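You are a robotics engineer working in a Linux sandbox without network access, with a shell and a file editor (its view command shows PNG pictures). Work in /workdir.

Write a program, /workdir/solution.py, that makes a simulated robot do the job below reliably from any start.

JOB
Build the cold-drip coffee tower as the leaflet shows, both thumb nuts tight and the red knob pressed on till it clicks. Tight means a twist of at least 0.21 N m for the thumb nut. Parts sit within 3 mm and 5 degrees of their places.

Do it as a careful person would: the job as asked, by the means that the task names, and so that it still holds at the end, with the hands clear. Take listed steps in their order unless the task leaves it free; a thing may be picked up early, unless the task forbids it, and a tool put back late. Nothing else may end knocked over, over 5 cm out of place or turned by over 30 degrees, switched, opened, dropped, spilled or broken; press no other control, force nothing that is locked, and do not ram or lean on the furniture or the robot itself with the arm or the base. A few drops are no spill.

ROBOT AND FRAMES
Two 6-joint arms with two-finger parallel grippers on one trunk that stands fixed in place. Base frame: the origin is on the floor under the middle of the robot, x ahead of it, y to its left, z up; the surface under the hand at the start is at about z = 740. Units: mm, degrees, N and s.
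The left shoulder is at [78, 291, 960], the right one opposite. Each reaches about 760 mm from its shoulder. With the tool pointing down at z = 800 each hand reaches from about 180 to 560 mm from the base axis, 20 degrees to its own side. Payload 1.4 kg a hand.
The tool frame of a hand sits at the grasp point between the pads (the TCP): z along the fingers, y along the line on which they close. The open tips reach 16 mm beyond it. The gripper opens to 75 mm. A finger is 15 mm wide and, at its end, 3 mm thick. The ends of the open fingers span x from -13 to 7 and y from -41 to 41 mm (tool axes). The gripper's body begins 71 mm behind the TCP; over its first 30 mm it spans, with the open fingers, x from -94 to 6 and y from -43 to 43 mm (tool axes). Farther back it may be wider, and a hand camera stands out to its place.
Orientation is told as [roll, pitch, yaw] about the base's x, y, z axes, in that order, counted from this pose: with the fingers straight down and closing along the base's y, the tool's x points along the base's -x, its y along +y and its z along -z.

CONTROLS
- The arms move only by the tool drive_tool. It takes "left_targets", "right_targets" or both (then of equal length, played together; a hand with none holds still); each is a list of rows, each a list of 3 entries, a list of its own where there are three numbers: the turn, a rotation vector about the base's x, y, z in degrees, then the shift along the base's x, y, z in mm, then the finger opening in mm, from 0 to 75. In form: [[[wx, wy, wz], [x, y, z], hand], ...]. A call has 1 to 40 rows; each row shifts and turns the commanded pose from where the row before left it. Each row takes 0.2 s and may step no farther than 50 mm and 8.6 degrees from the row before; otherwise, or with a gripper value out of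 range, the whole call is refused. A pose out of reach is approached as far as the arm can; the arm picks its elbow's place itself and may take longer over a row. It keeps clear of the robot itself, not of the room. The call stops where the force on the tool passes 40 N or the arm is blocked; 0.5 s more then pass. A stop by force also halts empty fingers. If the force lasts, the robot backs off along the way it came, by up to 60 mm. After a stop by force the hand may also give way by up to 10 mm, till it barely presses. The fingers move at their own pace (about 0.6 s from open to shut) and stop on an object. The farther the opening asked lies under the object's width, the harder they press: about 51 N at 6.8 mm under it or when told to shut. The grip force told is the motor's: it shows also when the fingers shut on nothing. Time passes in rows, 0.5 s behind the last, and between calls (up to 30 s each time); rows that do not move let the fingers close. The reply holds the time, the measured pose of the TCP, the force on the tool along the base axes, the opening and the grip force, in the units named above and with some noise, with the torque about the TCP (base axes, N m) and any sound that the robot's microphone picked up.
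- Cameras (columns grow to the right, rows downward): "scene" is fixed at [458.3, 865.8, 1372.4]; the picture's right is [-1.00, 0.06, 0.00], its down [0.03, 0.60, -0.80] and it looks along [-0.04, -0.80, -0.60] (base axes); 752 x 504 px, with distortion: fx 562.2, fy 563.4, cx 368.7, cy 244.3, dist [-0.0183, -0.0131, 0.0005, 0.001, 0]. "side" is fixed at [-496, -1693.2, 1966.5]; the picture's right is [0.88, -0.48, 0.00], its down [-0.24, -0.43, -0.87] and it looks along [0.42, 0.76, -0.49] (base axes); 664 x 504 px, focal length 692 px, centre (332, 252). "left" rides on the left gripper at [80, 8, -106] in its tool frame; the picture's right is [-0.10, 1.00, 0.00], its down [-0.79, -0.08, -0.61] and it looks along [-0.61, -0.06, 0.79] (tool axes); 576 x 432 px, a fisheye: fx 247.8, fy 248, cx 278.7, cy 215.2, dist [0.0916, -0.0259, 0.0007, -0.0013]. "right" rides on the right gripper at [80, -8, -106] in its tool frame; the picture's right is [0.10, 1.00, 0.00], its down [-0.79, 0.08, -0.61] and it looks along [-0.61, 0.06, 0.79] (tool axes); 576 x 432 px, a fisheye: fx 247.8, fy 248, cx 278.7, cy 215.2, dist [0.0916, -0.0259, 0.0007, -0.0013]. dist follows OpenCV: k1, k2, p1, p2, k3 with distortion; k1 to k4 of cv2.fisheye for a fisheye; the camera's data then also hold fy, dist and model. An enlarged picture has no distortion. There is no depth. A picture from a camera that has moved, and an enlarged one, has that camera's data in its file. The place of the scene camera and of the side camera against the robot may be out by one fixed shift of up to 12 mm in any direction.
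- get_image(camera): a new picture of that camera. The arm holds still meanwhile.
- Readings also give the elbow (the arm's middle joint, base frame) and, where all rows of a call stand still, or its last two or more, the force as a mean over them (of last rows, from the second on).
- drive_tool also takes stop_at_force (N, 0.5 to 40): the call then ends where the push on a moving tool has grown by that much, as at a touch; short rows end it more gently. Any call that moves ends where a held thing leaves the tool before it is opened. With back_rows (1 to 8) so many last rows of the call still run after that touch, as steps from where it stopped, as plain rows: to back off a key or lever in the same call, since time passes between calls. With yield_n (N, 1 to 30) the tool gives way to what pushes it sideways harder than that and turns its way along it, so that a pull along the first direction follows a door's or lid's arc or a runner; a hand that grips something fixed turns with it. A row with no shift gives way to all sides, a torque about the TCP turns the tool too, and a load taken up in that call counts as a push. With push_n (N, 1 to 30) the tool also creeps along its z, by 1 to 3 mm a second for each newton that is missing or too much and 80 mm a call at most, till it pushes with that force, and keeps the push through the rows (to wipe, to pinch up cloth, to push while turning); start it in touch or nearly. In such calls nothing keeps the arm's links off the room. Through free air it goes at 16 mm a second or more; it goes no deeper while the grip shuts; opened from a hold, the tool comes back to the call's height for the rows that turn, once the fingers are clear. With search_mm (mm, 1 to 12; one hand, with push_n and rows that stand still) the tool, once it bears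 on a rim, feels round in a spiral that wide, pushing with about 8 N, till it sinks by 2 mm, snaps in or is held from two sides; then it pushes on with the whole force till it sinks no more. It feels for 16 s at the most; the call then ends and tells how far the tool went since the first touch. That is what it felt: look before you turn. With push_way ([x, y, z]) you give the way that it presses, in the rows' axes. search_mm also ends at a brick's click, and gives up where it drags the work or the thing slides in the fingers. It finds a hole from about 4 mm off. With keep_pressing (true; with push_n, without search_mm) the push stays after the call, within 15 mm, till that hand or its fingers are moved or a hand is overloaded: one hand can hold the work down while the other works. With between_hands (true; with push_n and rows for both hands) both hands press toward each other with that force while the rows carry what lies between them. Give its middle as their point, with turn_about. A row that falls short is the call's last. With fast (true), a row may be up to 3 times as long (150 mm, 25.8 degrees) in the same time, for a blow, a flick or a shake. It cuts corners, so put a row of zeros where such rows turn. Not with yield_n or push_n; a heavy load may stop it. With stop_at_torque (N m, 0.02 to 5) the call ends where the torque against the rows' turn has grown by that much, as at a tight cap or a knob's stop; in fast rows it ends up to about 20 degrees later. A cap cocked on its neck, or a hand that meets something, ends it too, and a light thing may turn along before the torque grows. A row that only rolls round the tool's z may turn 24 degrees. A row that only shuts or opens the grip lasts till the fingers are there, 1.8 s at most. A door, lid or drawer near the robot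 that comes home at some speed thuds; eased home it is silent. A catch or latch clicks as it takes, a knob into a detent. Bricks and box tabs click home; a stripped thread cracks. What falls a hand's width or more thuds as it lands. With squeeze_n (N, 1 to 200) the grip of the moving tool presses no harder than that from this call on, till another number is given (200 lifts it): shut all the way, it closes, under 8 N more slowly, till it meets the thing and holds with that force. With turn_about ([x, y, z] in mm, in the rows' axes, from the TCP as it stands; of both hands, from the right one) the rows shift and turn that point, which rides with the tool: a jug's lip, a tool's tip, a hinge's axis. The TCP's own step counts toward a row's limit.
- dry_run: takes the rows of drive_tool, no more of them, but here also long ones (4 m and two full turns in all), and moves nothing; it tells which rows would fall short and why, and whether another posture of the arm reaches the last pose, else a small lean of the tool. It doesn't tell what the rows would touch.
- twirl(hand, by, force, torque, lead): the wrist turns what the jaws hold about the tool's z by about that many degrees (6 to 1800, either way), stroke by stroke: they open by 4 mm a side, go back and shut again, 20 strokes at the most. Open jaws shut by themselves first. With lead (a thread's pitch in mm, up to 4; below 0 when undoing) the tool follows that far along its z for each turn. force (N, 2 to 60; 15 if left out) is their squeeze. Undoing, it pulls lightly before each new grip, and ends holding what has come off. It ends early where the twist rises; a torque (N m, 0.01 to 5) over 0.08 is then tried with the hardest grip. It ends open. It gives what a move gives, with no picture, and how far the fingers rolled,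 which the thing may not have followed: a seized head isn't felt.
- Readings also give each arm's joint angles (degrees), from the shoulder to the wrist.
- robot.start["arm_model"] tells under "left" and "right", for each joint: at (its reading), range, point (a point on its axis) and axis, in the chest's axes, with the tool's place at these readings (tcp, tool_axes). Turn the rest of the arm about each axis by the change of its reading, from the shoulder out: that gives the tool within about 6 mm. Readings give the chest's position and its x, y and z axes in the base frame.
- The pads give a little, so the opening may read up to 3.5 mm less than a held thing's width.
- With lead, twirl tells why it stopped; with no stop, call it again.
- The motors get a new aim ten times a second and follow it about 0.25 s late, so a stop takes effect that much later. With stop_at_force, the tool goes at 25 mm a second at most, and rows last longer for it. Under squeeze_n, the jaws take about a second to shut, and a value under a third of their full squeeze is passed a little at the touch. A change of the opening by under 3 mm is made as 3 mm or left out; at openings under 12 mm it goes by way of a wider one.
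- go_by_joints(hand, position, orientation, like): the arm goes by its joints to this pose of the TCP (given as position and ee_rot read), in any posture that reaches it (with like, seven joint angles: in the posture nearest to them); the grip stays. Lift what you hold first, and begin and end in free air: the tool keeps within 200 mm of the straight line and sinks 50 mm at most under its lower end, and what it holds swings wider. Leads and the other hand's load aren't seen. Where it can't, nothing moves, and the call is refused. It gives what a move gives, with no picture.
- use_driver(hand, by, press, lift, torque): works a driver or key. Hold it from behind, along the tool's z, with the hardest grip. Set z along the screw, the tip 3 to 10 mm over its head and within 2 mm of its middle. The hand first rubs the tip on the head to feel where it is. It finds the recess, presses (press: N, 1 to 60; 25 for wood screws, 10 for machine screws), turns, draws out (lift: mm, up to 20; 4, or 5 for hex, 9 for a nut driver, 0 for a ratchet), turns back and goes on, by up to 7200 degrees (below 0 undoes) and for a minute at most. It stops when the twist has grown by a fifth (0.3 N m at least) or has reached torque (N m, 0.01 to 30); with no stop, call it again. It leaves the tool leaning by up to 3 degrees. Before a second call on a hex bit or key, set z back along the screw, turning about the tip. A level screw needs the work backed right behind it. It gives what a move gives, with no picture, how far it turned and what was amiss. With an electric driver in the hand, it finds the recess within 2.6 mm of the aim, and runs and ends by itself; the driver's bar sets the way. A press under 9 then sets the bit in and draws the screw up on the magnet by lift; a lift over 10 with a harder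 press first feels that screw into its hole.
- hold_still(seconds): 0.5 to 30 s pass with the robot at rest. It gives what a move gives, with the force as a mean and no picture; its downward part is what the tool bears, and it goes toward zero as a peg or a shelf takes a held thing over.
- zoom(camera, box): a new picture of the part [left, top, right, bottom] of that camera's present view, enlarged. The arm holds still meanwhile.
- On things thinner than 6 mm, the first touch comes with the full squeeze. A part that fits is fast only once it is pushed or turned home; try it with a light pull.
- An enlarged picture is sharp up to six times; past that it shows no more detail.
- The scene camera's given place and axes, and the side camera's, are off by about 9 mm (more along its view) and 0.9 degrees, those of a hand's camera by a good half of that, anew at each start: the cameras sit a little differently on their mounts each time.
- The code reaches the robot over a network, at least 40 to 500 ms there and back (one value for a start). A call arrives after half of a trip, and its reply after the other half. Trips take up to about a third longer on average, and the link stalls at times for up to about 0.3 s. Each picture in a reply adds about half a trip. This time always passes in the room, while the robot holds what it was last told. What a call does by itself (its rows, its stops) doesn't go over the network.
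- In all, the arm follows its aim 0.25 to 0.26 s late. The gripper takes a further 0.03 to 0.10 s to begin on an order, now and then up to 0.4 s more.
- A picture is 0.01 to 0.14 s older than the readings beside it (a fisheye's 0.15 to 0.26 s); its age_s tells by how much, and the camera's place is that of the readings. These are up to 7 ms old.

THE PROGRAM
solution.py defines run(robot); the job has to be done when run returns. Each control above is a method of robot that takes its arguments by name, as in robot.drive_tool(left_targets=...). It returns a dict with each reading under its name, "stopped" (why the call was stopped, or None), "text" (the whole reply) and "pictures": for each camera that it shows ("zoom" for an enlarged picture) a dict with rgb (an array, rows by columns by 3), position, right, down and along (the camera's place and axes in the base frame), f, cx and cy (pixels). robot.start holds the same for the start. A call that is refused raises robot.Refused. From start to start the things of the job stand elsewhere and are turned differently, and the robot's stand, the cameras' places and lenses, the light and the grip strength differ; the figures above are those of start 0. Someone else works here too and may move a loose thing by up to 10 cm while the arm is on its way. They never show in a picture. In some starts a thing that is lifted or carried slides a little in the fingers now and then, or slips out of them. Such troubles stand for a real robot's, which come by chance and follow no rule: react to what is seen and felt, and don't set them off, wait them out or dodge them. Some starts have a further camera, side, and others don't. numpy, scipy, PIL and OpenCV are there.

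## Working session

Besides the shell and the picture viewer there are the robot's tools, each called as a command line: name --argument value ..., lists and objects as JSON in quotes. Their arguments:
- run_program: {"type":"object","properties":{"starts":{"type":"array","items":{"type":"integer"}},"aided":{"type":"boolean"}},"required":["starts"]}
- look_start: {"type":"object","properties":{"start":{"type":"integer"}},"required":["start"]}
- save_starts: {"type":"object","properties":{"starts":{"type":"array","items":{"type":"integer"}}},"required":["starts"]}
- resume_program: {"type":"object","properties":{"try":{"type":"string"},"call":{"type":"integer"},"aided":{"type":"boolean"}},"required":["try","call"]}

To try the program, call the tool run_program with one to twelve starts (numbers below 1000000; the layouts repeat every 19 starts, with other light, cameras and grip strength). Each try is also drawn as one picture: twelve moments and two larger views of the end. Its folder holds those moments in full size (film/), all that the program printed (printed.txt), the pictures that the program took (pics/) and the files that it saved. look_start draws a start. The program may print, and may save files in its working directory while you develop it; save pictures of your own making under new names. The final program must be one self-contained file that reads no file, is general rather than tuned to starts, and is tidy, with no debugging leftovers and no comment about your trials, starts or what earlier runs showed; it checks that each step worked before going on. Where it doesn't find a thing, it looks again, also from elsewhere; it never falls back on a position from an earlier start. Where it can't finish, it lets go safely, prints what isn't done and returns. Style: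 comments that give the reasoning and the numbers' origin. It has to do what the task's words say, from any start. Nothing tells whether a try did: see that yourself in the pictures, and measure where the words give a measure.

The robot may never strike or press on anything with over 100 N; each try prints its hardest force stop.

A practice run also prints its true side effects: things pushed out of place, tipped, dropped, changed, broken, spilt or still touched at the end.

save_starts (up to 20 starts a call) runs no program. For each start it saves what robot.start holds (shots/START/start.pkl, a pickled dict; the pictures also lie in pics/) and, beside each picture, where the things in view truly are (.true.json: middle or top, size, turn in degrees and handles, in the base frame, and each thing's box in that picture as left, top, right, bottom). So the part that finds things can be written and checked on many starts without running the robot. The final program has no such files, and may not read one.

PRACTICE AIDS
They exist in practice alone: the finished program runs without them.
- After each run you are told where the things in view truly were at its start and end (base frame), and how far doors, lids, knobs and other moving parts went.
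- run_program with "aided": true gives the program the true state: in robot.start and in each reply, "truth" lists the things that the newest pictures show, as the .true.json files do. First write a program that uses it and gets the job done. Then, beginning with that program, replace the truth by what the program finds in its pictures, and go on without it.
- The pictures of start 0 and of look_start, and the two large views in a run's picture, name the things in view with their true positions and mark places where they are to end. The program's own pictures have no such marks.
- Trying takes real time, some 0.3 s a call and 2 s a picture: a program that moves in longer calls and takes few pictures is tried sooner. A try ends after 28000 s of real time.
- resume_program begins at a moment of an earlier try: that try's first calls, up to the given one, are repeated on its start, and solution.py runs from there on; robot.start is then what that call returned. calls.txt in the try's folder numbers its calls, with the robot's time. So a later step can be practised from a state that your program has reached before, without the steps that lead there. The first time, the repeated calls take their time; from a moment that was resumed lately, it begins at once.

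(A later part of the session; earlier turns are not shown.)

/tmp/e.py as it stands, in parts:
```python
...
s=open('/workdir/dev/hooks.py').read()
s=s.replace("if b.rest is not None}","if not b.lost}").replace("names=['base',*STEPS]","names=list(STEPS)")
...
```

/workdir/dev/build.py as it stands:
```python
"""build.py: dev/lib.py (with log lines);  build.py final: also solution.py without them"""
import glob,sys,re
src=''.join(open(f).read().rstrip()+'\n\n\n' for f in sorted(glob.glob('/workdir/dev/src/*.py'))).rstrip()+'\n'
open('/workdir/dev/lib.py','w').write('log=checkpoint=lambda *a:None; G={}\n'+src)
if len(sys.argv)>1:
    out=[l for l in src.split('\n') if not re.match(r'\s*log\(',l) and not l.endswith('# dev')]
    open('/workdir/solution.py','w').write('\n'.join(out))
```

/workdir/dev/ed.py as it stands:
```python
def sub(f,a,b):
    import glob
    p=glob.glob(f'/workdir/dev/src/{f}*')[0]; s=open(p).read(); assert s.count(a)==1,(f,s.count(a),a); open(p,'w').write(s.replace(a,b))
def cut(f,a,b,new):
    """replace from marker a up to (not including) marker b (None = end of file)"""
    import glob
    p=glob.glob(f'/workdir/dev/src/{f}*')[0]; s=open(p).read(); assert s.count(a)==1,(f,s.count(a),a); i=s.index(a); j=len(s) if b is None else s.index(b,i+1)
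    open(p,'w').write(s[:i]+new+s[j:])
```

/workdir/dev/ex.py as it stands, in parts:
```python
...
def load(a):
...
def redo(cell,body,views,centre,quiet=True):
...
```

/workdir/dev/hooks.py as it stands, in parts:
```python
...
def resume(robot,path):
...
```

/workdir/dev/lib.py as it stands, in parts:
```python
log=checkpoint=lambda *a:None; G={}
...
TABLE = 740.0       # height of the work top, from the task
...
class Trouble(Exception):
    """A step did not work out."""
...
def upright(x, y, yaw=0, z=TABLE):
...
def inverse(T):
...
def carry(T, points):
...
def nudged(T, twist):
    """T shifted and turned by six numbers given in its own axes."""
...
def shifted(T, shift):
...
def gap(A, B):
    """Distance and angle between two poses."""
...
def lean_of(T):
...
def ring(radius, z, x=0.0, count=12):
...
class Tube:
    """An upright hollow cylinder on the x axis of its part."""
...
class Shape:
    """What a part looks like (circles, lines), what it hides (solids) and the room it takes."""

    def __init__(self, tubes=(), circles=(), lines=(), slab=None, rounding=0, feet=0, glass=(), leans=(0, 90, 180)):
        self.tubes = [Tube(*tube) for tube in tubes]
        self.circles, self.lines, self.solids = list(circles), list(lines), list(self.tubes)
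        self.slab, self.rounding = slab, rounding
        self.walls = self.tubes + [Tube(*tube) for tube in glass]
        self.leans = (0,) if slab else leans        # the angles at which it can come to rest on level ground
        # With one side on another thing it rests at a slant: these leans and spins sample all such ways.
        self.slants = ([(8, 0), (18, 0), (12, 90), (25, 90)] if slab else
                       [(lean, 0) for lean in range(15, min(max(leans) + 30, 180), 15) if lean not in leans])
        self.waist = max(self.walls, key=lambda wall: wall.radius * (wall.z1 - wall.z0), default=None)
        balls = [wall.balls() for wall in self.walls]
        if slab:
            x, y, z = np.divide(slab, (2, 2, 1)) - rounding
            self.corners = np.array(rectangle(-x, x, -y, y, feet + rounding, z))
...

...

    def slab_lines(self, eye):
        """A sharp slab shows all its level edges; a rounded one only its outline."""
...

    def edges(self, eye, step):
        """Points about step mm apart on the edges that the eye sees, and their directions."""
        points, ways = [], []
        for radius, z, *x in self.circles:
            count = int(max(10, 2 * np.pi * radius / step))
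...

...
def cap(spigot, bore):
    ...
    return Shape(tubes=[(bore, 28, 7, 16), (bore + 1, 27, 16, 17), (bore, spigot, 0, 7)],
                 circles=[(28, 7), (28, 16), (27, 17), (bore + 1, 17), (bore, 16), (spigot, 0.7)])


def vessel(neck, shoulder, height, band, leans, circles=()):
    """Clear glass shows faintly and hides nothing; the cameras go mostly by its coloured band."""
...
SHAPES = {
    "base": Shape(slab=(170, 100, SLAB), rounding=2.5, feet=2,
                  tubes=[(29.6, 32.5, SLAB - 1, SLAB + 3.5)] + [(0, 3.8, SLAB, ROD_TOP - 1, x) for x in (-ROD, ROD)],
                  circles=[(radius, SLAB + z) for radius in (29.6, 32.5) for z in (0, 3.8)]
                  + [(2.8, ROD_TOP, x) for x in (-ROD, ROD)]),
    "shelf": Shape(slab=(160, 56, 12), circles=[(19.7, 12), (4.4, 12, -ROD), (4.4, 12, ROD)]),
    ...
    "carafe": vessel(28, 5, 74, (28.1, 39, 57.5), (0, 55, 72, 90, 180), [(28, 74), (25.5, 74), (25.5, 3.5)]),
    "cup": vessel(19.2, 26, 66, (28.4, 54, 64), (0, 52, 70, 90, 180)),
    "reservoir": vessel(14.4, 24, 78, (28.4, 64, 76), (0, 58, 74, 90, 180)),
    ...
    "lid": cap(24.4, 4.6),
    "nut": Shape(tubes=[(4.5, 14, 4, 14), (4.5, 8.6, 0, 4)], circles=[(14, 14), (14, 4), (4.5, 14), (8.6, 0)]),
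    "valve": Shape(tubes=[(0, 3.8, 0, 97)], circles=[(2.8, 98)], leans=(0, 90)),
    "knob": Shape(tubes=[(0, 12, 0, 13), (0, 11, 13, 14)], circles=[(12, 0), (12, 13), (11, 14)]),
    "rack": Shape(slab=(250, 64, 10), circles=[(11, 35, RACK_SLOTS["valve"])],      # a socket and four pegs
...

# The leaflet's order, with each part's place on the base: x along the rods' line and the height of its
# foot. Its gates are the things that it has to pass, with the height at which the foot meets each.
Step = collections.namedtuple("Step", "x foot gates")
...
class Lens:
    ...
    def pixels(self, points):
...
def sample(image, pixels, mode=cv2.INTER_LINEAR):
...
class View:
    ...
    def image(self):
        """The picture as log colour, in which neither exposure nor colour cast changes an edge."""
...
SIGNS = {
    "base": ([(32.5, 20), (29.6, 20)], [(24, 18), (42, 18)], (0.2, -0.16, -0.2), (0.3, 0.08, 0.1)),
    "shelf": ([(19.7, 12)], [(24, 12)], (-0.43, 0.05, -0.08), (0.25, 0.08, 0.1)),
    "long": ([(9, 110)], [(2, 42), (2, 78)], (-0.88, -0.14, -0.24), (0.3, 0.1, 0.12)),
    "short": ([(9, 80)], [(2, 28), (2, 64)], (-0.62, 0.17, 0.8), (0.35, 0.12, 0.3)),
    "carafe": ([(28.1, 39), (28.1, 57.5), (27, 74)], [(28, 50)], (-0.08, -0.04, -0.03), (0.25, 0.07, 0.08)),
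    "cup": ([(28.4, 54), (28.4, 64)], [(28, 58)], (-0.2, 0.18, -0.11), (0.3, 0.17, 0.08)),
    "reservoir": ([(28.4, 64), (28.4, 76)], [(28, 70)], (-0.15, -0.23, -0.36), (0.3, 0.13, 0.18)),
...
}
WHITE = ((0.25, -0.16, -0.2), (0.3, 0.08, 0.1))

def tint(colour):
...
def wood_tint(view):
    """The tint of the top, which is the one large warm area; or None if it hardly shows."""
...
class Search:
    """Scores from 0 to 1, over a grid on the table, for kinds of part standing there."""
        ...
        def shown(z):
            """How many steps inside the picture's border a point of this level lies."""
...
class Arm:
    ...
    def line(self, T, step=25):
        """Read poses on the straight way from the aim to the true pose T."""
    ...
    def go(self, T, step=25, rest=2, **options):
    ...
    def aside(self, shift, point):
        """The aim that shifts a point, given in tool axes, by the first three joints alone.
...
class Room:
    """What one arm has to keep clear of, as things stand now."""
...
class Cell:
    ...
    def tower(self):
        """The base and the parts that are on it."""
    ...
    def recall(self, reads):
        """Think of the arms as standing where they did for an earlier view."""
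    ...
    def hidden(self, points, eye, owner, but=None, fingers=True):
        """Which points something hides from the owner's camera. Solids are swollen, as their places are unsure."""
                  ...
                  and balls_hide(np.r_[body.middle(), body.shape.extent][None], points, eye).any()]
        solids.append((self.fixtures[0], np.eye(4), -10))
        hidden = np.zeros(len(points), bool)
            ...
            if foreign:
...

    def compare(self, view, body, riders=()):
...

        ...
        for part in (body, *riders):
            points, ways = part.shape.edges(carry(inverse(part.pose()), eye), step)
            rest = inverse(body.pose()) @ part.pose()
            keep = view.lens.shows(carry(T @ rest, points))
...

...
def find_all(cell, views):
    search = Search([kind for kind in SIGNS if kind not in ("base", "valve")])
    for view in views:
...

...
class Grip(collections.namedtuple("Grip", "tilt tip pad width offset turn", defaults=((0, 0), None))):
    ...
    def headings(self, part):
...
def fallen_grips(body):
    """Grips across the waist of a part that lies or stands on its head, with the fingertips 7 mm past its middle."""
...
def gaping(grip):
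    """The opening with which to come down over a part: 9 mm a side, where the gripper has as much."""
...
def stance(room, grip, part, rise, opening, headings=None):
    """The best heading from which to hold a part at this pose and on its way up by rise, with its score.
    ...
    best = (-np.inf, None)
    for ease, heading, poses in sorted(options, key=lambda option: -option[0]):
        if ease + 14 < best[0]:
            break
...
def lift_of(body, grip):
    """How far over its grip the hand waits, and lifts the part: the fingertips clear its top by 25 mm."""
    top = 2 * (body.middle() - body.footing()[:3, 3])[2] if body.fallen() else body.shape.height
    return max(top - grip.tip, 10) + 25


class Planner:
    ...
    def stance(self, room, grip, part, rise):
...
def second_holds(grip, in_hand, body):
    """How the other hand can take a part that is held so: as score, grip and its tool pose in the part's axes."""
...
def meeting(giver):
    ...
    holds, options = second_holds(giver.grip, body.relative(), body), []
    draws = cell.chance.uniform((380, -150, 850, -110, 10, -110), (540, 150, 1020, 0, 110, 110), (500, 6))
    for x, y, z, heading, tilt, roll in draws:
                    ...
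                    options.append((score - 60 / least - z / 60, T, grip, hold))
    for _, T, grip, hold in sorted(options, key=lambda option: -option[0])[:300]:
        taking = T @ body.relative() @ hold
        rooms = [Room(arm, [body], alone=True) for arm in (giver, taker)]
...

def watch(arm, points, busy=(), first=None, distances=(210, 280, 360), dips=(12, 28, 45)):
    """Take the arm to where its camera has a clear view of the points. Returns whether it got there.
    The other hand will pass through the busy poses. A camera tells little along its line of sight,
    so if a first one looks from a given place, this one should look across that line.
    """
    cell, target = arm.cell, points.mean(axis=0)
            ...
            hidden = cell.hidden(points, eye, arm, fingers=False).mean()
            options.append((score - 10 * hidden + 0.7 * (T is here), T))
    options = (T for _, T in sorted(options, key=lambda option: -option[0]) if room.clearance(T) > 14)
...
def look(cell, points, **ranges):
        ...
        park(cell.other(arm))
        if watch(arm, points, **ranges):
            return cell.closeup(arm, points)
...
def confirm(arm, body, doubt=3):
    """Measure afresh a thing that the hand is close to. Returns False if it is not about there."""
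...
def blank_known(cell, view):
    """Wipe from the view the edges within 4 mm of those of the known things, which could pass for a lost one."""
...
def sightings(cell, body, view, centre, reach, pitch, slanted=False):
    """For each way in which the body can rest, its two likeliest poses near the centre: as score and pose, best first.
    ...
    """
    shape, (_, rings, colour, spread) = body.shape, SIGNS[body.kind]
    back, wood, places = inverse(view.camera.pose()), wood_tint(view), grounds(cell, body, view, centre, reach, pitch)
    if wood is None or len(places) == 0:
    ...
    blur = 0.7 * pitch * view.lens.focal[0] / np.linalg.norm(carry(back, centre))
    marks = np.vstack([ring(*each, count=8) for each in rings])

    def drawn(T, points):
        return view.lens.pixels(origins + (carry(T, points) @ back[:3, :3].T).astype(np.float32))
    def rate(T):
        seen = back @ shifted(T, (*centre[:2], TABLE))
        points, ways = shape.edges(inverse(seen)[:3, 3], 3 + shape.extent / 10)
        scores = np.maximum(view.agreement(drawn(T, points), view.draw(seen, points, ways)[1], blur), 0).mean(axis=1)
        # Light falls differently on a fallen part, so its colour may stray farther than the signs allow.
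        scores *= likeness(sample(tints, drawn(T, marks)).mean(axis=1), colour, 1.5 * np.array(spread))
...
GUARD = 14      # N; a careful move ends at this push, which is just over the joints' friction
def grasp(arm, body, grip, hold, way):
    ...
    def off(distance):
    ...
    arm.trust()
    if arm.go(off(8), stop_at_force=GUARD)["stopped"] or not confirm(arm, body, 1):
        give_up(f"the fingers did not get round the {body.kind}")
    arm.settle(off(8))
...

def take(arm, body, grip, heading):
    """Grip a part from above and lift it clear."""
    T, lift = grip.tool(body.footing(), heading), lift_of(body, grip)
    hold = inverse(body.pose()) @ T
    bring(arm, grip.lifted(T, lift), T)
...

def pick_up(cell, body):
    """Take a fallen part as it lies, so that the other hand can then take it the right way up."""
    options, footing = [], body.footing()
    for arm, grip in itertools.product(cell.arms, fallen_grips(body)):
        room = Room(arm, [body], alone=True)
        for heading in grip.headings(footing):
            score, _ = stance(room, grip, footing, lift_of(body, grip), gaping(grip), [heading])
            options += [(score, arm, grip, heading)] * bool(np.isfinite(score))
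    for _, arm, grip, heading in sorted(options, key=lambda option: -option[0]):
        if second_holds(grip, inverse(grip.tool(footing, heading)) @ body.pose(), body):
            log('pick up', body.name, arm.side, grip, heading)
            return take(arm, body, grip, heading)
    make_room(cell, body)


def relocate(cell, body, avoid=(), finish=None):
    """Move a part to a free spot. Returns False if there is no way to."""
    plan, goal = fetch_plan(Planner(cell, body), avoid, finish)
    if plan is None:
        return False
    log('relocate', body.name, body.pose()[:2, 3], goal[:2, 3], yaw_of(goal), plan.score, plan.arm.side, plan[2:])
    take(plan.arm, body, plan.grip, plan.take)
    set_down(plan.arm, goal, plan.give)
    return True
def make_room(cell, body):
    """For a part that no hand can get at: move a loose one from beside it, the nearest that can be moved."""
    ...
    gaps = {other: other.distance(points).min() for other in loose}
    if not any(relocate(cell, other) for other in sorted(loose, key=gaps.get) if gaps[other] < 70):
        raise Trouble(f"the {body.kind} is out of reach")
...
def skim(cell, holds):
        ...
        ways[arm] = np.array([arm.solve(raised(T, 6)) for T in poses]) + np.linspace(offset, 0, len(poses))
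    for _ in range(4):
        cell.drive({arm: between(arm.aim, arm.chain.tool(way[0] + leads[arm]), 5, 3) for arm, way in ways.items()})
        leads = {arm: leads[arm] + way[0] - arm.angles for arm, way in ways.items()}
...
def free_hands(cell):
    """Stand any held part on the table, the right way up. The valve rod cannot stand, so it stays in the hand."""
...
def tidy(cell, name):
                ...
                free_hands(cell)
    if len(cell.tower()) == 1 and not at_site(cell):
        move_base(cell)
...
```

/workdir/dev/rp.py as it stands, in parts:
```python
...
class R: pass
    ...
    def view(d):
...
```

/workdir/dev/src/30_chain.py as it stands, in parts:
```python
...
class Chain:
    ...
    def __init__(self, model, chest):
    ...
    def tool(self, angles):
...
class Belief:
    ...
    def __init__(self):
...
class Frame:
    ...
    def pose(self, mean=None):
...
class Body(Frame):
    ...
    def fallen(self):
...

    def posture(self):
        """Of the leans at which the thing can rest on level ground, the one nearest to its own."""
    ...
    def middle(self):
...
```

View /workdir/pics/m1.png

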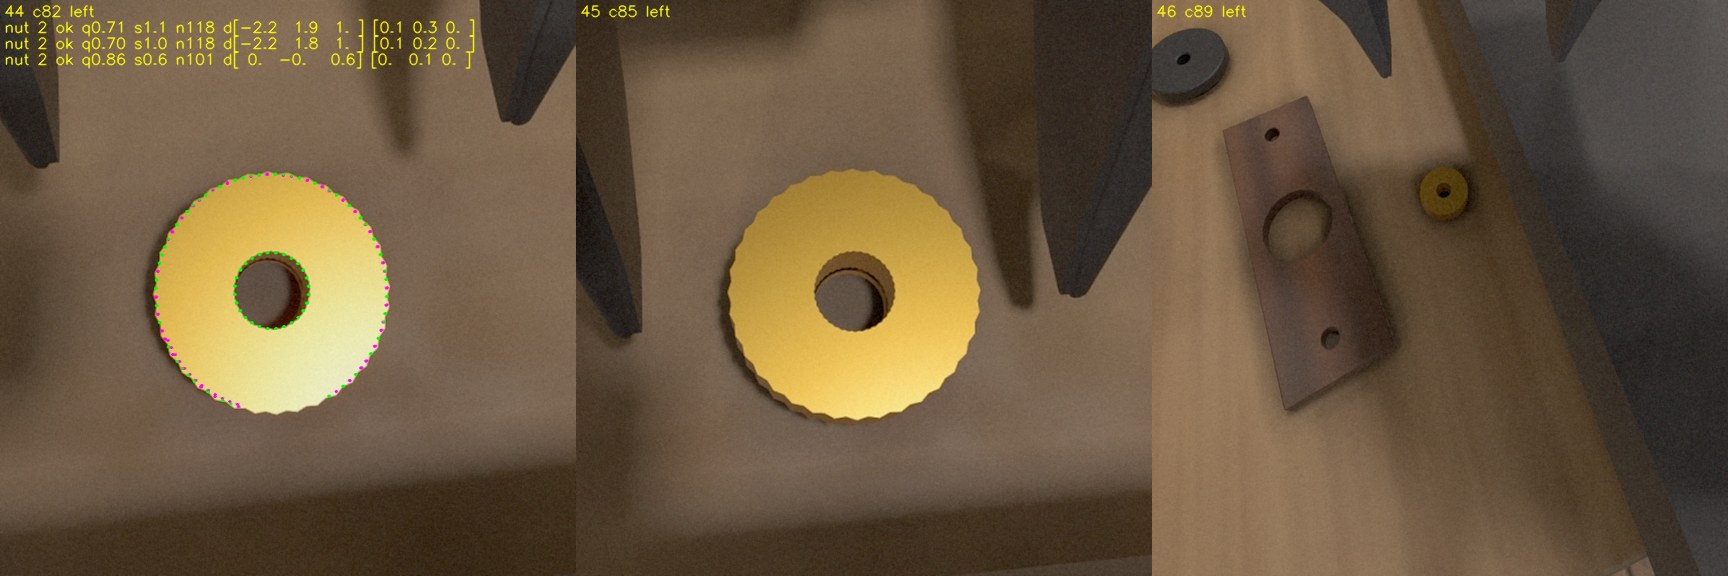

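View /workdir/pics/m.png

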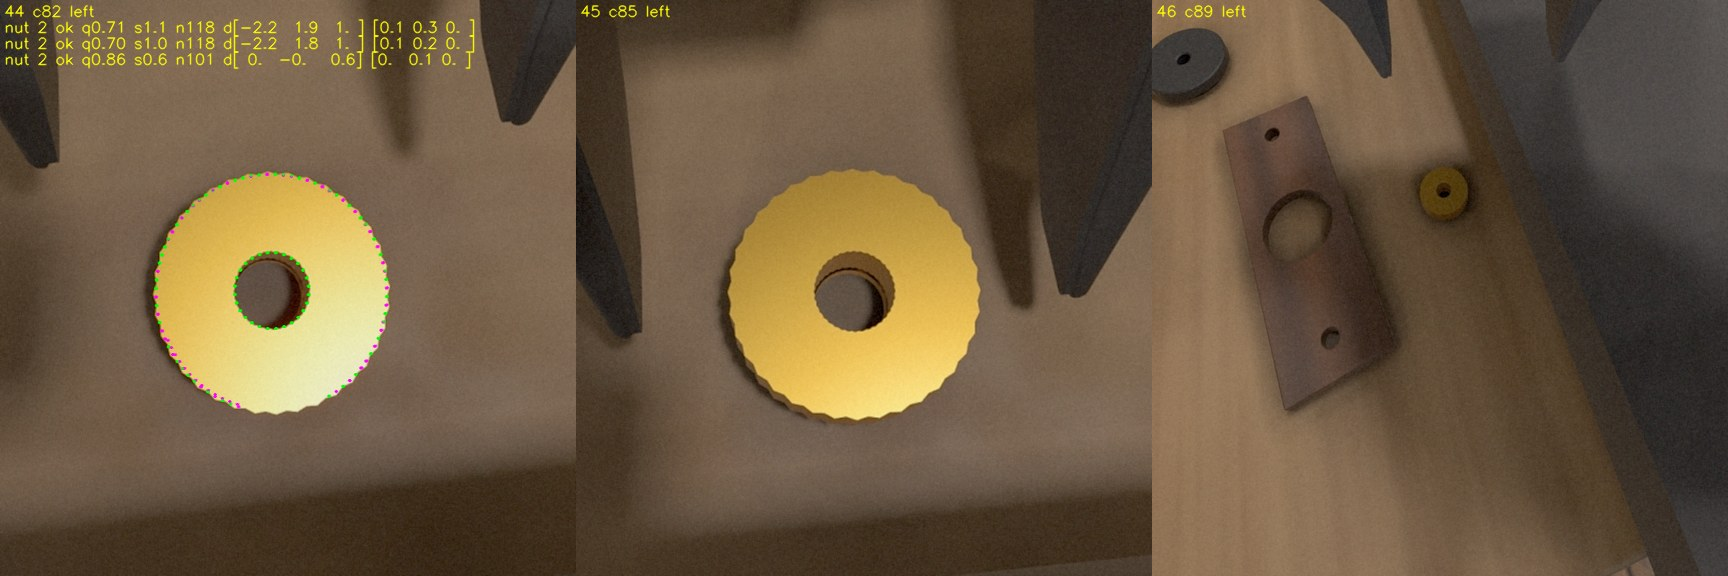

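```bash
cd /workdir/dev; python3 - <<'E'
from ex import *
G['verbose']=0
ims=[]
for r,n in (('62',195),('62',197),('62',227),('62',229),('67',113),('67',115)):
    fs=[f for f in sorted(glob.glob(f'/workdir/runs/045_start{r}/cp/*.seek')) if int(f[-9:-5])>=n]
    cell,tag,(body,view,centre,truth)=resume(None,fs[0]); cell.recall(view.reads)
    ims.append(cv2.resize(view.rgb[::-1,::-1,::-1],(330,330)))
cell,body,views,centre,truth=load('045_start62:201')
ims+=[cv2.resize(v.rgb[::-1,::-1,::-1],(330,330)) for v in views]
print(centre,redo(cell,body,views,centre,True)); print(redo(cell,body,views,np.array([224,185,768.]),False),body.middle(),lean_of(body.pose()))
cv2.imwrite('/workdir/pics/m.png',np.vstack([np.hstack(ims[:4]),np.hstack(ims[4:8])]))
E

```

```text
[199.64 173.44 768.1 ] False
examine carafe [254.03 216.72 766.63] 72 [(np.float64(0.45), np.int64(500), np.float64(0.9), np.float64(3.7)), None]
examine carafe [236.07 154.69 766.63] 72 [(np.float64(0.46), np.int64(349), np.float64(0.8), np.float64(1.4)), None]
examine carafe [254.65 215.37 767.05] 75 [(np.float64(0.51), np.int64(499), np.float64(0.9), np.float64(2.9)), None]
examine carafe [230.54 158.41 764.25] 60 [(np.float64(0.48), np.int64(355), np.float64(0.8), np.float64(2.9)), None]
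examine carafe [231.96 158.8  767.05] 75 [(np.float64(0.46), np.int64(290), np.float64(0.7), np.float64(5.0)), None]
False [218.88 215.11 778.06] 72.0
```

View /workdir/pics/m.png

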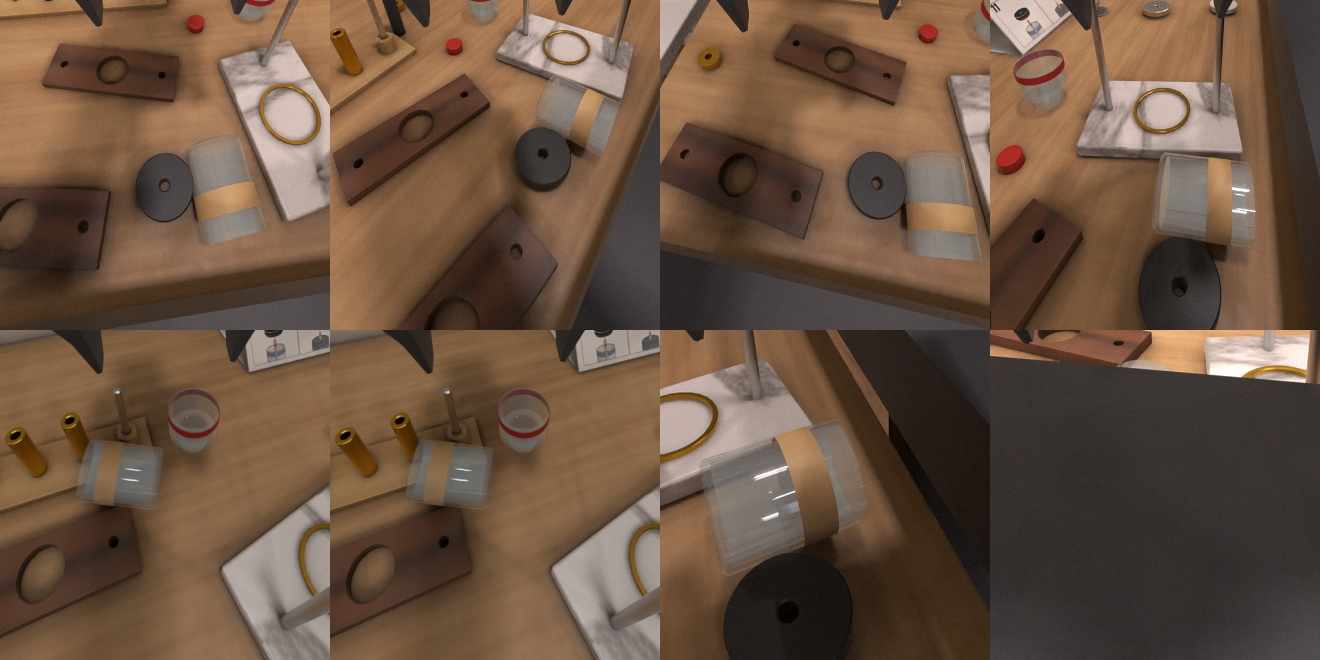

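```bash
cd /workdir/dev; cat > /tmp/e2.py <<'E'
import sys; sys.path.insert(0,'/workdir/dev')
from ed import *
# undersides
sub('20','''    def __init__(self, tubes=(), circles=(), lines=(), slab=None, rounding=0, feet=0, glass=(), leans=(0, 90, 180)):
        self.tubes = [Tube(*tube) for tube in tubes]
        self.circles, self.lines, self.solids = list(circles), list(lines), list(self.tubes)
''','''    def __init__(self, tubes=(), circles=(), underside=(), lines=(), slab=None, rounding=0, feet=0, glass=(),
                 leans=(0, 90, 180)):
        self.tubes = [Tube(*tube) for tube in tubes]
        self.circles, self.lines, self.solids = list(circles), list(lines), list(self.tubes)
        self.underside = list(underside)            # circles that show only from below, and so tell up from down
''')
sub('20','for radius, z, *x in self.circles:','for radius, z, *x in self.circles + self.underside * bool(eye[2] < 0):')
sub('20','''(bore, 16), (spigot, 0.7)])''','''(bore, 16), (spigot, 0.7)],
                 underside=[(bore, 0), (spigot, 7)])''')
sub('20','''circles=[(14, 14), (14, 4), (4.5, 14), (8.6, 0)]),''','''circles=[(14, 14), (14, 4), (4.5, 14), (8.6, 0)],
                 underside=[(4.5, 0), (8.6, 4)]),''')
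sub('20','''circles=[(12, 0), (12, 13), (11, 14)]),''','''circles=[(12, 0), (12, 13), (11, 14)],
                  underside=[(4.5, 0)]),''')
sub('20','''    "cup": vessel(''','''    # Lit from above, the glass of a lying carafe shows as a grey body that hides its far side.
    "lying carafe": Shape(tubes=[(25, 28, 1, 74)], circles=[(28, 1), (28, 39), (28, 57.5), (28, 74), (25.5, 74)]),
    "cup": vessel(''')
sub('45','''    "cup": ([(28.4, 54)''','''    "lying carafe": ([], [(10, 20)], (0.1, -0.22, -0.27), (0.25, 0.07, 0.08)),
    "cup": ([(28.4, 54)''')
sub('65','''Search([kind for kind in SIGNS if kind not in ("base", "valve")])''','''Search([kind for kind, (circles, *_) in SIGNS.items() if circles and kind != "base"])''')
sub('30','''    def posture(self):''','''    def looks(self, T):
        """The name of the shape and the signs that the thing shows at this pose."""
        return "lying carafe" if self.kind == "carafe" and 45 < lean_of(T) < 135 else self.kind

    def posture(self):''')
sub('60','''            points, ways = part.shape.edges(carry(inverse(part.pose()), eye), step)
''','''            points, ways = part.edges(eye, step)
''')
sub('60','solids.append((self.fixtures[0], np.eye(4), -10))','solids.append((self.fixtures[0], np.eye(4), -22))      # the platform, without its margin')
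E
python3 /tmp/e2.py; grep -n "fingers" src/*.py | grep -v "#\|\"\"\"\|Trouble\|give_up" ; sed -n 96,124p src/30_chain.py; sed -n 1,62p src/50_arm.py
```

```text
src/20_shapes.py:160:def fingers_shape(opening):
src/50_arm.py:27:        self.fingers = Frame(belief)
src/50_arm.py:28:        self.fingers.put(self, np.eye(4), [0.1, 0.1, 0.1, 0.05, 0.05, 0.05])
src/60_room.py:201:    def hidden(self, points, eye, owner, but=None, fingers=True):
src/60_room.py:209:            if (foreign or fingers) and balls_hide(np.r_[carry(T, (-20, 0, -80)), 150][None], points, eye).any():
src/60_room.py:232:            if keep.any() and part is not owner.fingers:
src/65_survey.py:12:def calibrate_fingers(cell, arm):
src/65_survey.py:14:    arm.fingers.shape = fingers_shape(arm.width)
src/65_survey.py:17:    return cell.measure(view, arm.fingers, least=0.7)
src/65_survey.py:159:            calibrate_fingers(cell, arm)
src/72_looking.py:46:            hidden = cell.hidden(points, eye, arm, fingers=False).mean()
        """Kalman update with a measurement of a pose, in information form."""
        cross = self.cov @ slopes.T
        gain = cross @ np.linalg.inv(np.eye(6) + information @ slopes @ cross)
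        self.mean += gain @ pull
        self.cov -= gain @ information @ cross.T
        self.cov = (self.cov + self.cov.T) / 2


class Frame:
    """A pose under estimation: a nominal pose on a parent, corrected by six unknowns."""

    def __init__(self, belief):
        self.belief, self.slot = belief, belief.add(np.ones(6))
        self.parent = self.rest = None

    def put(self, parent, rest, sigma):
        self.parent, self.rest = parent, rest
        self.belief.fade(self.slot, 0.0, np.array(sigma))

    def relative(self, mean=None):
        return nudged(self.rest, (self.belief.mean if mean is None else mean)[self.slot])

    def pose(self, mean=None):
        return self.parent.pose(mean) @ self.relative(mean) if self.parent else self.relative(mean)

    def slots(self):
        return np.r_[self.slot, self.parent.slots()] if self.parent else self.slot


# ---------------------------------------------------------------------------
# The arms
# ---------------------------------------------------------------------------

class Arm:
    """One arm. Its methods take and give true poses; only read and aim are as the motors tell.

    The true joint angles differ from the read ones by an offset, a part that grows with
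    the angle (sag), and play that changes as the joint moves; and the arm's foot sits
    shifted and leaning. The belief holds all four.
    """

    MIDDLE = np.array([0, 10, 100, 40, 0, 0])               # angles of a usual working posture
    SAG = np.array([0, 0.25, 0, -0.25, -0.4, 0])            # degrees per radian that gravity adds, as measured
    PLAY = np.array([0.15, 0.15, 0.15, 0.3, 0.3, 0.3])      # what the other errors leave unexplained

    def __init__(self, cell, side):
        start, belief = cell.robot.start, cell.belief
        self.cell, self.side, self.sign = cell, side, 1 if side == "left" else -1
        self.chain = Chain(start["arm_model"][side], start["chest position"])
        self.offset, self.sag = belief.add([0.8, 1, 0.8, 2.5, 2.5, 3.5]), belief.add([0.25] * 6)
        self.play, self.mount = belief.add(self.PLAY), belief.add([9, 4, 2.5, 0.4, 1.2])
        self.angles = self.chain.angles(self.chain.start)[0]
        self.note(start)
        self.aim, self.opening, self.held, self.grip = self.read, OPEN, None, None
        self.camera = Camera(self, start["pictures"][side])
        self.fingers = Frame(belief)
        self.fingers.put(self, np.eye(4), [0.1, 0.1, 0.1, 0.05, 0.05, 0.05])

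    def note(self, reply):
        roll, pitch, yaw = reply[self.side + "_ee_rot"]
        R = rot((0, 0, yaw)) @ rot((0, pitch, 0)) @ rot((roll, 0, 0)) @ DOWN
        self.note_pose(pose(reply[self.side + "_position"], R))
        self.width, self.twist = reply[self.side + "_grip_width"], reply[self.side + "_torque"][2]
        self.force = np.array(reply.get(self.side + "_mean force", reply[self.side + "_contact_force"]))

    def note_pose(self, read):
        angles = self.chain.angles(read)[0]
        self.cell.belief.fade(self.play, np.exp(-np.abs(angles - self.angles) / 15), self.PLAY)
        self.read, self.angles = read, angles

    def error(self, angles, mean):
        return mean[self.offset] + mean[self.play] + (self.SAG + mean[self.sag]) * np.radians(angles - self.MIDDLE)

    def footing(self, mean):
        """Where the mount's errors carry the arm as a whole."""
        return nudged(pose(self.chain.foot), np.r_[mean[self.mount], 0]) @ pose(-self.chain.foot)

    def tool(self, angles, mean=None):
        mean = self.cell.belief.mean if mean is None else mean
        return self.footing(mean) @ self.chain.tool(angles + self.error(angles, mean))

    def pose(self, mean=None):
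        return self.tool(self.angles, mean)

    def slots(self):
        return np.r_[self.offset, self.sag, self.play, self.mount]

    def doubt(self, shift, turn):
        """The tool may be off by more than its play explains: the shift by the arm, the turn by the wrist."""
        self.cell.belief.loosen(self.play, np.repeat([shift / 8, turn / 2], 3))
```

```bash
cd /workdir/dev; cat > /tmp/e3.py <<'E'
import sys; sys.path.insert(0,'/workdir/dev')
from ed import *
cut('20','    # Lit from above, the glass','    "cup": vessel(','')
sub('20','''
# The leaflet's order,''','''# Lit from above, the glass of a lying carafe shows as a grey body that hides its far side.
SHAPES["carafe"].lying = Shape(tubes=[(25, 28, 1, 74)], circles=[(28, 1), (28, 39), (28, 57.5), (28, 74), (25.5, 74)])

# The leaflet's order,''')
sub('20','self.slab, self.rounding = slab, rounding','self.slab, self.rounding, self.lying = slab, rounding, self')
sub('20','''    def slab_lines(self''','''    def shown(self, T):
        """The shape that the part shows at this pose."""
        return self.lying if 45 < lean_of(T) < 135 else self

    def slab_lines(self''')
sub('45','''    "lying carafe": ([], [(10, 20)], (0.1, -0.22, -0.27), (0.25, 0.07, 0.08)),
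''','')
sub('45','''WHITE = (''','''LYING_CARAFE = ([], [(10, 20)], (0.1, -0.22, -0.27), (0.25, 0.07, 0.08))
WHITE = (''')
sub('65','''Search([kind for kind, (circles, *_) in SIGNS.items() if circles and kind != "base"])''','''Search([kind for kind in SIGNS if kind not in ("base", "valve")])''')
cut('30','    def looks(self, T):','    def posture(self):','')
sub('60','''            points, ways = part.edges(eye, step)
''','''            points, ways = part.shape.shown(part.pose()).edges(carry(inverse(part.pose()), eye), step)
''')
sub('72','''    shape, (_, rings, colour, spread) = body.shape, SIGNS[body.kind]
    back, wood''','''    shape = body.shape
    back, wood''')
sub('72','''    marks = np.vstack([ring(*each, count=8) for each in rings])

''','''
''')
sub('72','''        seen = back @ shifted(T, (*centre[:2], TABLE))
        points, ways = shape.edges(''','''        seen = back @ shifted(T, (*centre[:2], TABLE))
        _, rings, colour, spread = SIGNS[body.kind] if shape.shown(T) is shape else LYING_CARAFE
        marks = np.vstack([ring(*each, count=8) for each in rings])
        points, ways = shape.shown(T).edges(''')
# views that are mostly blocked are no use for a search
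sub('72','def watch(arm, points, busy=(), first=None, distances=(210, 280, 360), dips=(12, 28, 45)):','def watch(arm, points, busy=(), first=None, distances=(210, 280, 360), dips=(12, 28, 45), blocked=1):')
sub('72','''    so if a first one looks from a given place, this one should look across that line.
''','''    so if a first one looks from a given place, this one should look across that line. At most the
    share blocked of the points may be hidden.
''')
sub('72','options.append((score - 10 * hidden + 0.7 * (T is here), T))','options += [(score - 10 * hidden + 0.7 * (T is here), T)] * bool(hidden <= blocked)')
sub('72','if watch(arm, points, **ranges):','if watch(arm, points, blocked=0.6, **ranges):')
# taking
sub('70','''    top = 2 * (body.middle() - body.footing()[:3, 3])[2] if body.fallen() else body.shape.height
    return max(top - grip.tip, 10) + 25
''','''    if body.fallen():       # the fingertips go some 7 mm past its middle
        return (body.middle() - body.footing()[:3, 3])[2] + 32
    return max(body.shape.height - grip.tip, 10) + 25
''')
sub('75','''def take(arm, body, grip, heading):
    """Grip a part from above and lift it clear."""
    T, lift = grip.tool(body.footing(), heading), lift_of(body, grip)
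''','''def take(arm, body, grip, heading, footing=None):
    """Grip a part from above and lift it clear. A grip that is meant for a fallen part goes by a footing."""
    T, lift = grip.tool(body.pose() if footing is None else footing, heading), lift_of(body, grip)
''')
sub('75','''    if arm.go(off(8), stop_at_force=GUARD)["stopped"] or not confirm(arm, body, 1):
''','''    if arm.go(off(8), stop_at_force=GUARD)["stopped"] or not confirm(arm, body, 1) or gap(arm.pose(), off(8))[0] > 20:
''')
cut('75','def pick_up(cell, body):','def relocate(','''def pick_up(cell, body):
    """Stand a fallen part up by a usual grip, or take it as it lies, so that the other hand can get such a grip.

    Where something is in the way, it is tried nearer to its ends and from a little aside.
    """
    if relocate(cell, body):
        return
    T, waist = body.pose(), body.shape.waist
    for roll, share in itertools.product((0, 18, -18), (0, 0.25, -0.25)):
        options, footing = [], nudged(T, (0, 0, share * (waist.z1 - waist.z0), 0, 0, roll)) @ inverse(T) @ body.footing()
        for arm, grip in itertools.product(cell.arms, fallen_grips(body)):
            room = Room(arm, [body], alone=True)
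            for heading in grip.headings(footing):
                score, _ = stance(room, grip, footing, lift_of(body, grip), gaping(grip), [heading])
                options += [(score, arm, grip, heading)] * bool(np.isfinite(score))
        for _, arm, grip, heading in sorted(options, key=lambda option: -option[0])[:8]:
            if second_holds(grip, inverse(grip.tool(footing, heading)) @ T, body):
                log('pick up', body.name, arm.side, grip, heading, roll, share)
                return take(arm, body, grip, heading, footing)
    make_room(cell, body)


''')
sub('75','''    if not any(relocate(cell, other) for other in''','''    around = [upright(*body.middle()[:2], yaw) for yaw in (0, 60, 120)]     # keeps 100 mm round it free
    if not any(relocate(cell, other, around) for other in''')
sub('70','draws = cell.chance.uniform((380, -150, 850, -110, 10, -110), (540, 150, 1020, 0, 110, 110), (500, 6))','''# Only about one in 200 of these places, headings, tilts and rolls suits both arms.
    draws = cell.chance.uniform((340, -250, 850, -120, 0, -120), (570, 250, 1080, 15, 115, 120), (3000, 6))''')
sub('70','key=lambda option: -option[0])[:300]:\n        taking','key=lambda option: -option[0]):\n        taking')
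cut('80','''        for _ in range(4):
            if body.fallen()''','''    if len(cell.tower()) == 1''','''        for tries_left in range(6, -1, -1):
            if body.fallen() and (body.kind != "valve" or name == "valve"):
                if not tries_left:
                    raise Trouble(f"the {body.kind} cannot be stood up")
                pick_up(cell, body)
                free_hands(cell)
''')
E
python3 /tmp/e3.py; python3 build.py; python3 - <<'E'
from ex import *
G['verbose']=0
for a,c in (('045_start62:201',(224,185,768.)),('045_start67:138',None),('045_start66:103',None),('045_start62:140',None),('045_start60:65',None)):
    cell,body,views,centre,truth=load(a)
    if '62:201' in a: views=views[:1]
    print(a,redo(cell,body,views,centre if c is None else np.array(c),False),body.middle(),lean_of(body.pose()))
    if body.kind=='carafe':
        for v in views:
            cell.recall(v.reads); px=v.lens.pixels(carry(inverse(v.camera.pose())@body.pose(),ring(10,20,count=8)))
            print(sample(tint(v.image())-wood_tint(v),px[None]).mean(axis=1))
for r,n in (('62',195),('62',197),('62',227),('62',229),('62',233),('62',289),('67',113),('67',119)):
    fs=[f for f in sorted(glob.glob(f'/workdir/runs/045_start{r}/cp/*.seek')) if int(f[-9:-5])>=n]
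    cell,tag,(body,view,centre,truth)=resume(None,fs[0]); cell.recall(view.reads)
    t=np.array([t['centre'] for t in truth if NAMES.get(t['name'])=='carafe'][0],float)
    blank_known(cell,view); s=sightings(cell,body,view,centre,130,3)
    print(fs[0][-9:],t,[(round(float(sc),2),round(lean_of(T)),carry(T,(0,0,37)).round()[:2]) for sc,T in s[:4]])
E
```

```text
examine carafe [252.57 214.69 766.63] 72 [(np.float64(0.47), np.int64(398), np.float64(1.0), np.float64(2.1))]
examine carafe [252.57 166.69 766.63] 72 [(np.float64(0.33), np.int64(402), np.float64(1.0), np.float64(1.5))]
examine carafe [261.96 185.31 768.1 ] 90 [(np.float64(0.66), np.int64(280), np.float64(0.9), np.float64(0.7))]
examine carafe [222.03 226.1  762.94] 55 [(np.float64(0.24), np.int64(319), np.float64(0.8), np.float64(0.6))]
examine carafe [254.65 215.37 767.05] 75 [(np.float64(0.34), np.int64(331), np.float64(0.9), np.float64(2.9))]
examine carafe [254.53 164.44 767.05] 75 [(np.float64(0.51), np.int64(439), np.float64(1.0), np.float64(1.3))]
examine carafe [180.94 190.19 786.2 ] 105 [(np.float64(0.49), np.int64(337), np.float64(0.9), np.float64(1.4))]
045_start62:201 True [225.32 182.53 768.05] 90.23276901843742
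[[ 0.79 -0.22 -0.26]]
examine carafe [511.02 246.68 778.1 ] 90 [(np.float64(0.26), np.int64(271), np.float64(0.8), np.float64(2.5)), (np.float64(0.34), np.int64(314), np.float64(0.9), np.float64(4.7))]
examine carafe [536.39 299.85 768.1 ] 90 [(np.float64(0.54), np.int64(266), np.float64(0.8), np.float64(1.6)), (np.float64(0.35), np.int64(429), np.float64(1.0), np.float64(3.2))]
examine carafe [529.09 244.29 762.94] 55 [(np.float64(0.36), np.int64(428), np.float64(1.0), np.float64(4.3)), (np.float64(0.25), np.int64(452), np.float64(1.0), np.float64(2.8))]
examine carafe [505.49 246.57 766.63] 72 [(np.float64(0.34), np.int64(461), np.float64(1.0), np.float64(0.9)), (np.float64(0.33), np.int64(317), np.float64(0.9), np.float64(2.7))]
examine carafe [491.27 292.08 776.63] 72 [(np.float64(0.27), np.int64(308), np.float64(0.9), np.float64(1.0)), (np.float64(0.19), np.int64(344), np.float64(1.0), np.float64(4.7))]
examine carafe [498.49 300.82 772.94] 55 [(np.float64(0.31), np.int64(322), np.float64(0.9), np.float64(5.1)), (np.float64(0.2), np.int64(268), np.float64(0.9), np.float64(2.1))]
examine carafe [524.66 276.73 824.  ] 180 [(np.float64(0.23), np.int64(391), np.float64(0.7), np.float64(3.4)), (np.float64(0.16), np.int64(382), np.float64(0.8), np.float64(3.7))]
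examine carafe [520.45 301.17 786.2 ] 105 [(np.float64(0.51), np.int64(343), np.float64(1.0), np.float64(0.8)), (np.float64(0.62), np.int64(432), np.float64(1.0), np.float64(3.2))]
examine carafe [508.27 296.19 801.25] 120 [(np.float64(0.46), np.int64(378), np.float64(1.0), np.float64(3.8)), (np.float64(0.32), np.int64(304), np.float64(1.0), np.float64(3.3))]
examine carafe [502.33 299.36 796.2 ] 105 [(np.float64(0.32), np.int64(300), np.float64(0.8), np.float64(1.5)), (np.float64(0.13), np.int64(331), np.float64(0.9), np.float64(4.6))]
examine carafe [503.01 303.53 818.09] 150 [(np.float64(0.24), np.int64(595), np.float64(0.9), np.float64(2.1)), (np.float64(0.14), np.int64(443), np.float64(0.8), np.float64(4.9))]
examine carafe [495.89 310.28 812.12] 135 [(np.float64(0.24), np.int64(618), np.float64(0.9), np.float64(2.5)), (np.float64(0.21), np.int64(472), np.float64(0.9), np.float64(1.2))]
examine carafe [497.06 226.88 768.1 ] 90 [(np.float64(0.75), np.int64(355), np.float64(0.8), np.float64(3.0)), (np.float64(0.73), np.int64(341), np.float64(1.0), np.float64(3.2))]
examine carafe [496.49 225.57 766.63] 72 [(np.float64(0.78), np.int64(463), np.float64(1.0), np.float64(2.5)), (np.float64(0.78), np.int64(292), np.float64(1.0), np.float64(2.5))]
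examine carafe [536.41 264.11 762.94] 55 [(np.float64(0.23), np.int64(440), np.float64(1.0), np.float64(3.7)), (np.float64(0.38), np.int64(439), np.float64(1.0), np.float64(1.9))]
examine carafe [494.53 229.37 774.78] 55 [(np.float64(0.26), np.int64(496), np.float64(1.0), np.float64(4.5)), (np.float64(0.28), np.int64(498), np.float64(1.0), np.float64(2.9))]
examine carafe [524.06 228.87 776.63] 72 [(np.float64(0.19), np.int64(466), np.float64(1.0), np.float64(2.8)), (np.float64(0.16), np.int64(334), np.float64(1.0), np.float64(3.7))]
examine carafe [497.51 225.9  767.05] 75 [(np.float64(0.81), np.int64(457), np.float64(1.0), np.float64(1.6)), (np.float64(0.79), np.int64(294), np.float64(1.0), np.float64(1.4))]
examine carafe [522.7  264.83 759.8 ] 45 [(np.float64(0.22), np.int64(453), np.float64(1.0), np.float64(3.1)), (np.float64(0.41), np.int64(459), np.float64(1.0), np.float64(1.6))]
examine carafe [499.72 230.81 764.25] 60 [(np.float64(0.38), np.int64(483), np.float64(1.0), np.float64(3.5)), (np.float64(0.36), np.int64(340), np.float64(1.0), np.float64(3.1))]
examine carafe [480.95 242.17 801.25] 120 [(np.float64(0.29), np.int64(335), np.float64(1.0), np.float64(1.5)), (np.float64(0.33), np.int64(389), np.float64(1.0), np.float64(4.2))]
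examine carafe [490.45 239.83 786.2 ] 105 [(np.float64(0.25), np.int64(263), np.float64(1.0), np.float64(2.2)), (np.float64(0.37), np.int64(359), np.float64(1.0), np.float64(2.9))]
045_start67:138 True [508.03 259.83 773.89] 80.18300515726006
[[ 0.27 -0.08 -0.08]]
[[ 0.31 -0.25 -0.28]]
examine nut 2 [362.37 108.07 740.  ] 0 [(np.float64(0.89), np.int64(176), np.float64(1.0), np.float64(0.6)), (np.float64(0.85), np.int64(174), np.float64(1.0), np.float64(0.6))]
examine nut 2 [365.37 106.57 754.  ] 180 [(np.float64(0.68), np.int64(256), np.float64(1.0), np.float64(0.5)), (np.float64(0.71), np.int64(254), np.float64(1.0), np.float64(1.0))]
examine nut 2 [366.73 109.5  754.  ] 90 [(np.float64(0.35), np.int64(177), np.float64(1.0), np.float64(2.4)), (np.float64(0.35), np.int64(183), np.float64(1.0), np.float64(3.0))]
examine nut 2 [360.87 108.07 740.  ] 0 [(np.float64(0.89), np.int64(176), np.float64(1.0), np.float64(0.7)), (np.float64(0.85), np.int64(174), np.float64(1.0), np.float64(0.6))]
examine nut 2 [363.87 109.57 754.  ] 180 [(np.float64(0.69), np.int64(259), np.float64(1.0), np.float64(0.8)), (np.float64(0.74), np.int64(253), np.float64(1.0), np.float64(0.6))]
examine nut 2 [363.96 109.89 754.  ] 90 [(np.float64(0.25), np.int64(205), np.float64(1.0), np.float64(4.0)), (np.float64(0.46), np.int64(176), np.float64(1.0), np.float64(1.0))]
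045_start66:103 True [362.7  107.89 746.96] 0.016496829327933126
examine knob [400.84  18.67 754.  ] 180 [(np.float64(0.86), np.int64(178), np.float64(1.0), np.float64(0.2)), (np.float64(0.74), np.int64(131), np.float64(0.9), np.float64(0.5))]
examine knob [402.34  18.67 740.  ] 0 [(np.float64(0.76), np.int64(206), np.float64(1.0), np.float64(0.6)), (np.float64(0.7), np.int64(147), np.float64(0.9), np.float64(0.9))]
examine knob [401.26  19.66 752.  ] 90 [(np.float64(0.62), np.int64(206), np.float64(1.0), np.float64(1.3)), (np.float64(0.34), np.int64(151), np.float64(1.0), np.float64(4.2))]
examine knob [400.84  15.67 740.  ] 0 [(np.float64(0.76), np.int64(206), np.float64(1.0), np.float64(1.1)), (np.float64(0.66), np.int64(158), np.float64(1.0), np.float64(0.7))]
examine knob [400.84  17.17 754.  ] 180 [(np.float64(0.86), np.int64(178), np.float64(1.0), np.float64(0.5)), (np.float64(0.73), np.int64(137), np.float64(1.0), np.float64(0.3))]
examine knob [404.04  27.94 752.  ] 90 [(np.float64(0.36), np.int64(178), np.float64(1.0), np.float64(3.1)), (np.float64(0.59), np.int64(135), np.float64(1.0), np.float64(0.6))]
045_start62:140 True [400.72  18.47 747.31] 179.85158509034622
examine nut 2 [327.52  38.9  740.  ] 0 [(np.float64(0.82), np.int64(176), np.float64(1.0), np.float64(0.8)), (np.float64(0.87), np.int64(176), np.float64(1.0), np.float64(0.9))]
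examine nut 2 [327.52  35.9  754.  ] 180 [(np.float64(0.81), np.int64(259), np.float64(1.0), np.float64(0.4)), (np.float64(0.74), np.int64(249), np.float64(1.0), np.float64(1.3))]
examine nut 2 [329.39  36.1  754.  ] 90 [(np.float64(0.37), np.int64(176), np.float64(1.0), np.float64(1.3)), (np.float64(0.31), np.int64(243), np.float64(1.0), np.float64(3.5))]
examine nut 2 [326.02  40.4  740.  ] 0 [(np.float64(0.8), np.int64(176), np.float64(1.0), np.float64(1.1)), (np.float64(0.86), np.int64(177), np.float64(1.0), np.float64(0.9))]
examine nut 2 [329.02  40.4  754.  ] 180 [(np.float64(0.8), np.int64(259), np.float64(1.0), np.float64(1.1)), (np.float64(0.76), np.int64(260), np.float64(1.0), np.float64(0.3))]
examine nut 2 [330.46  39.99 754.  ] 90 [(np.float64(0.27), np.int64(242), np.float64(1.0), np.float64(4.2)), (np.float64(0.44), np.int64(176), np.float64(1.0), np.float64(1.3))]
045_start60:65 True [328.53  39.67 747.69] 179.63933525567896
0195.seek [228. 185. 768.] [(0.21, 90, array([227., 185.])), (0.21, 90, array([209., 242.])), (0.2, 72, array([236., 190.])), (0.15, 72, array([200., 184.]))]
0197.seek [228. 185. 768.] [(0.22, 90, array([230., 182.])), (0.21, 72, array([233., 190.])), (0.18, 55, array([232., 196.])), (0.17, 90, array([206., 248.]))]
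0227.seek [228. 185. 768.] [(0.22, 90, array([207., 242.])), (0.21, 90, array([228., 182.])), (0.2, 72, array([240., 190.])), (0.19, 72, array([209., 172.]))]
0229.seek [228. 185. 768.] [(0.24, 90, array([213., 175.])), (0.21, 72, array([216., 183.])), (0.18, 90, array([210.,  60.])), (0.18, 55, array([222., 185.]))]
0233.seek [228. 185. 768.] [(0.24, 55, array([609.,  29.])), (0.16, 55, array([549., -17.])), (0.16, 72, array([609.,  26.])), (0.14, 72, array([553.,  11.]))]
0289.seek [228. 185. 768.] [(0.19, 90, array([608., 548.])), (0.18, 90, array([578., 548.])), (0.13, 0, array([608., 474.])), (0.13, 55, array([604., 531.]))]
0116.seek [497. 260. 773.] [(0.19, 90, array([510., 257.])), (0.15, 72, array([507., 263.])), (0.13, 180, array([514., 244.])), (0.13, 55, array([515., 251.]))]Traceback (most recent call last):
  File "<stdin>", line 13, in <module>
IndexError: list index out of range
```

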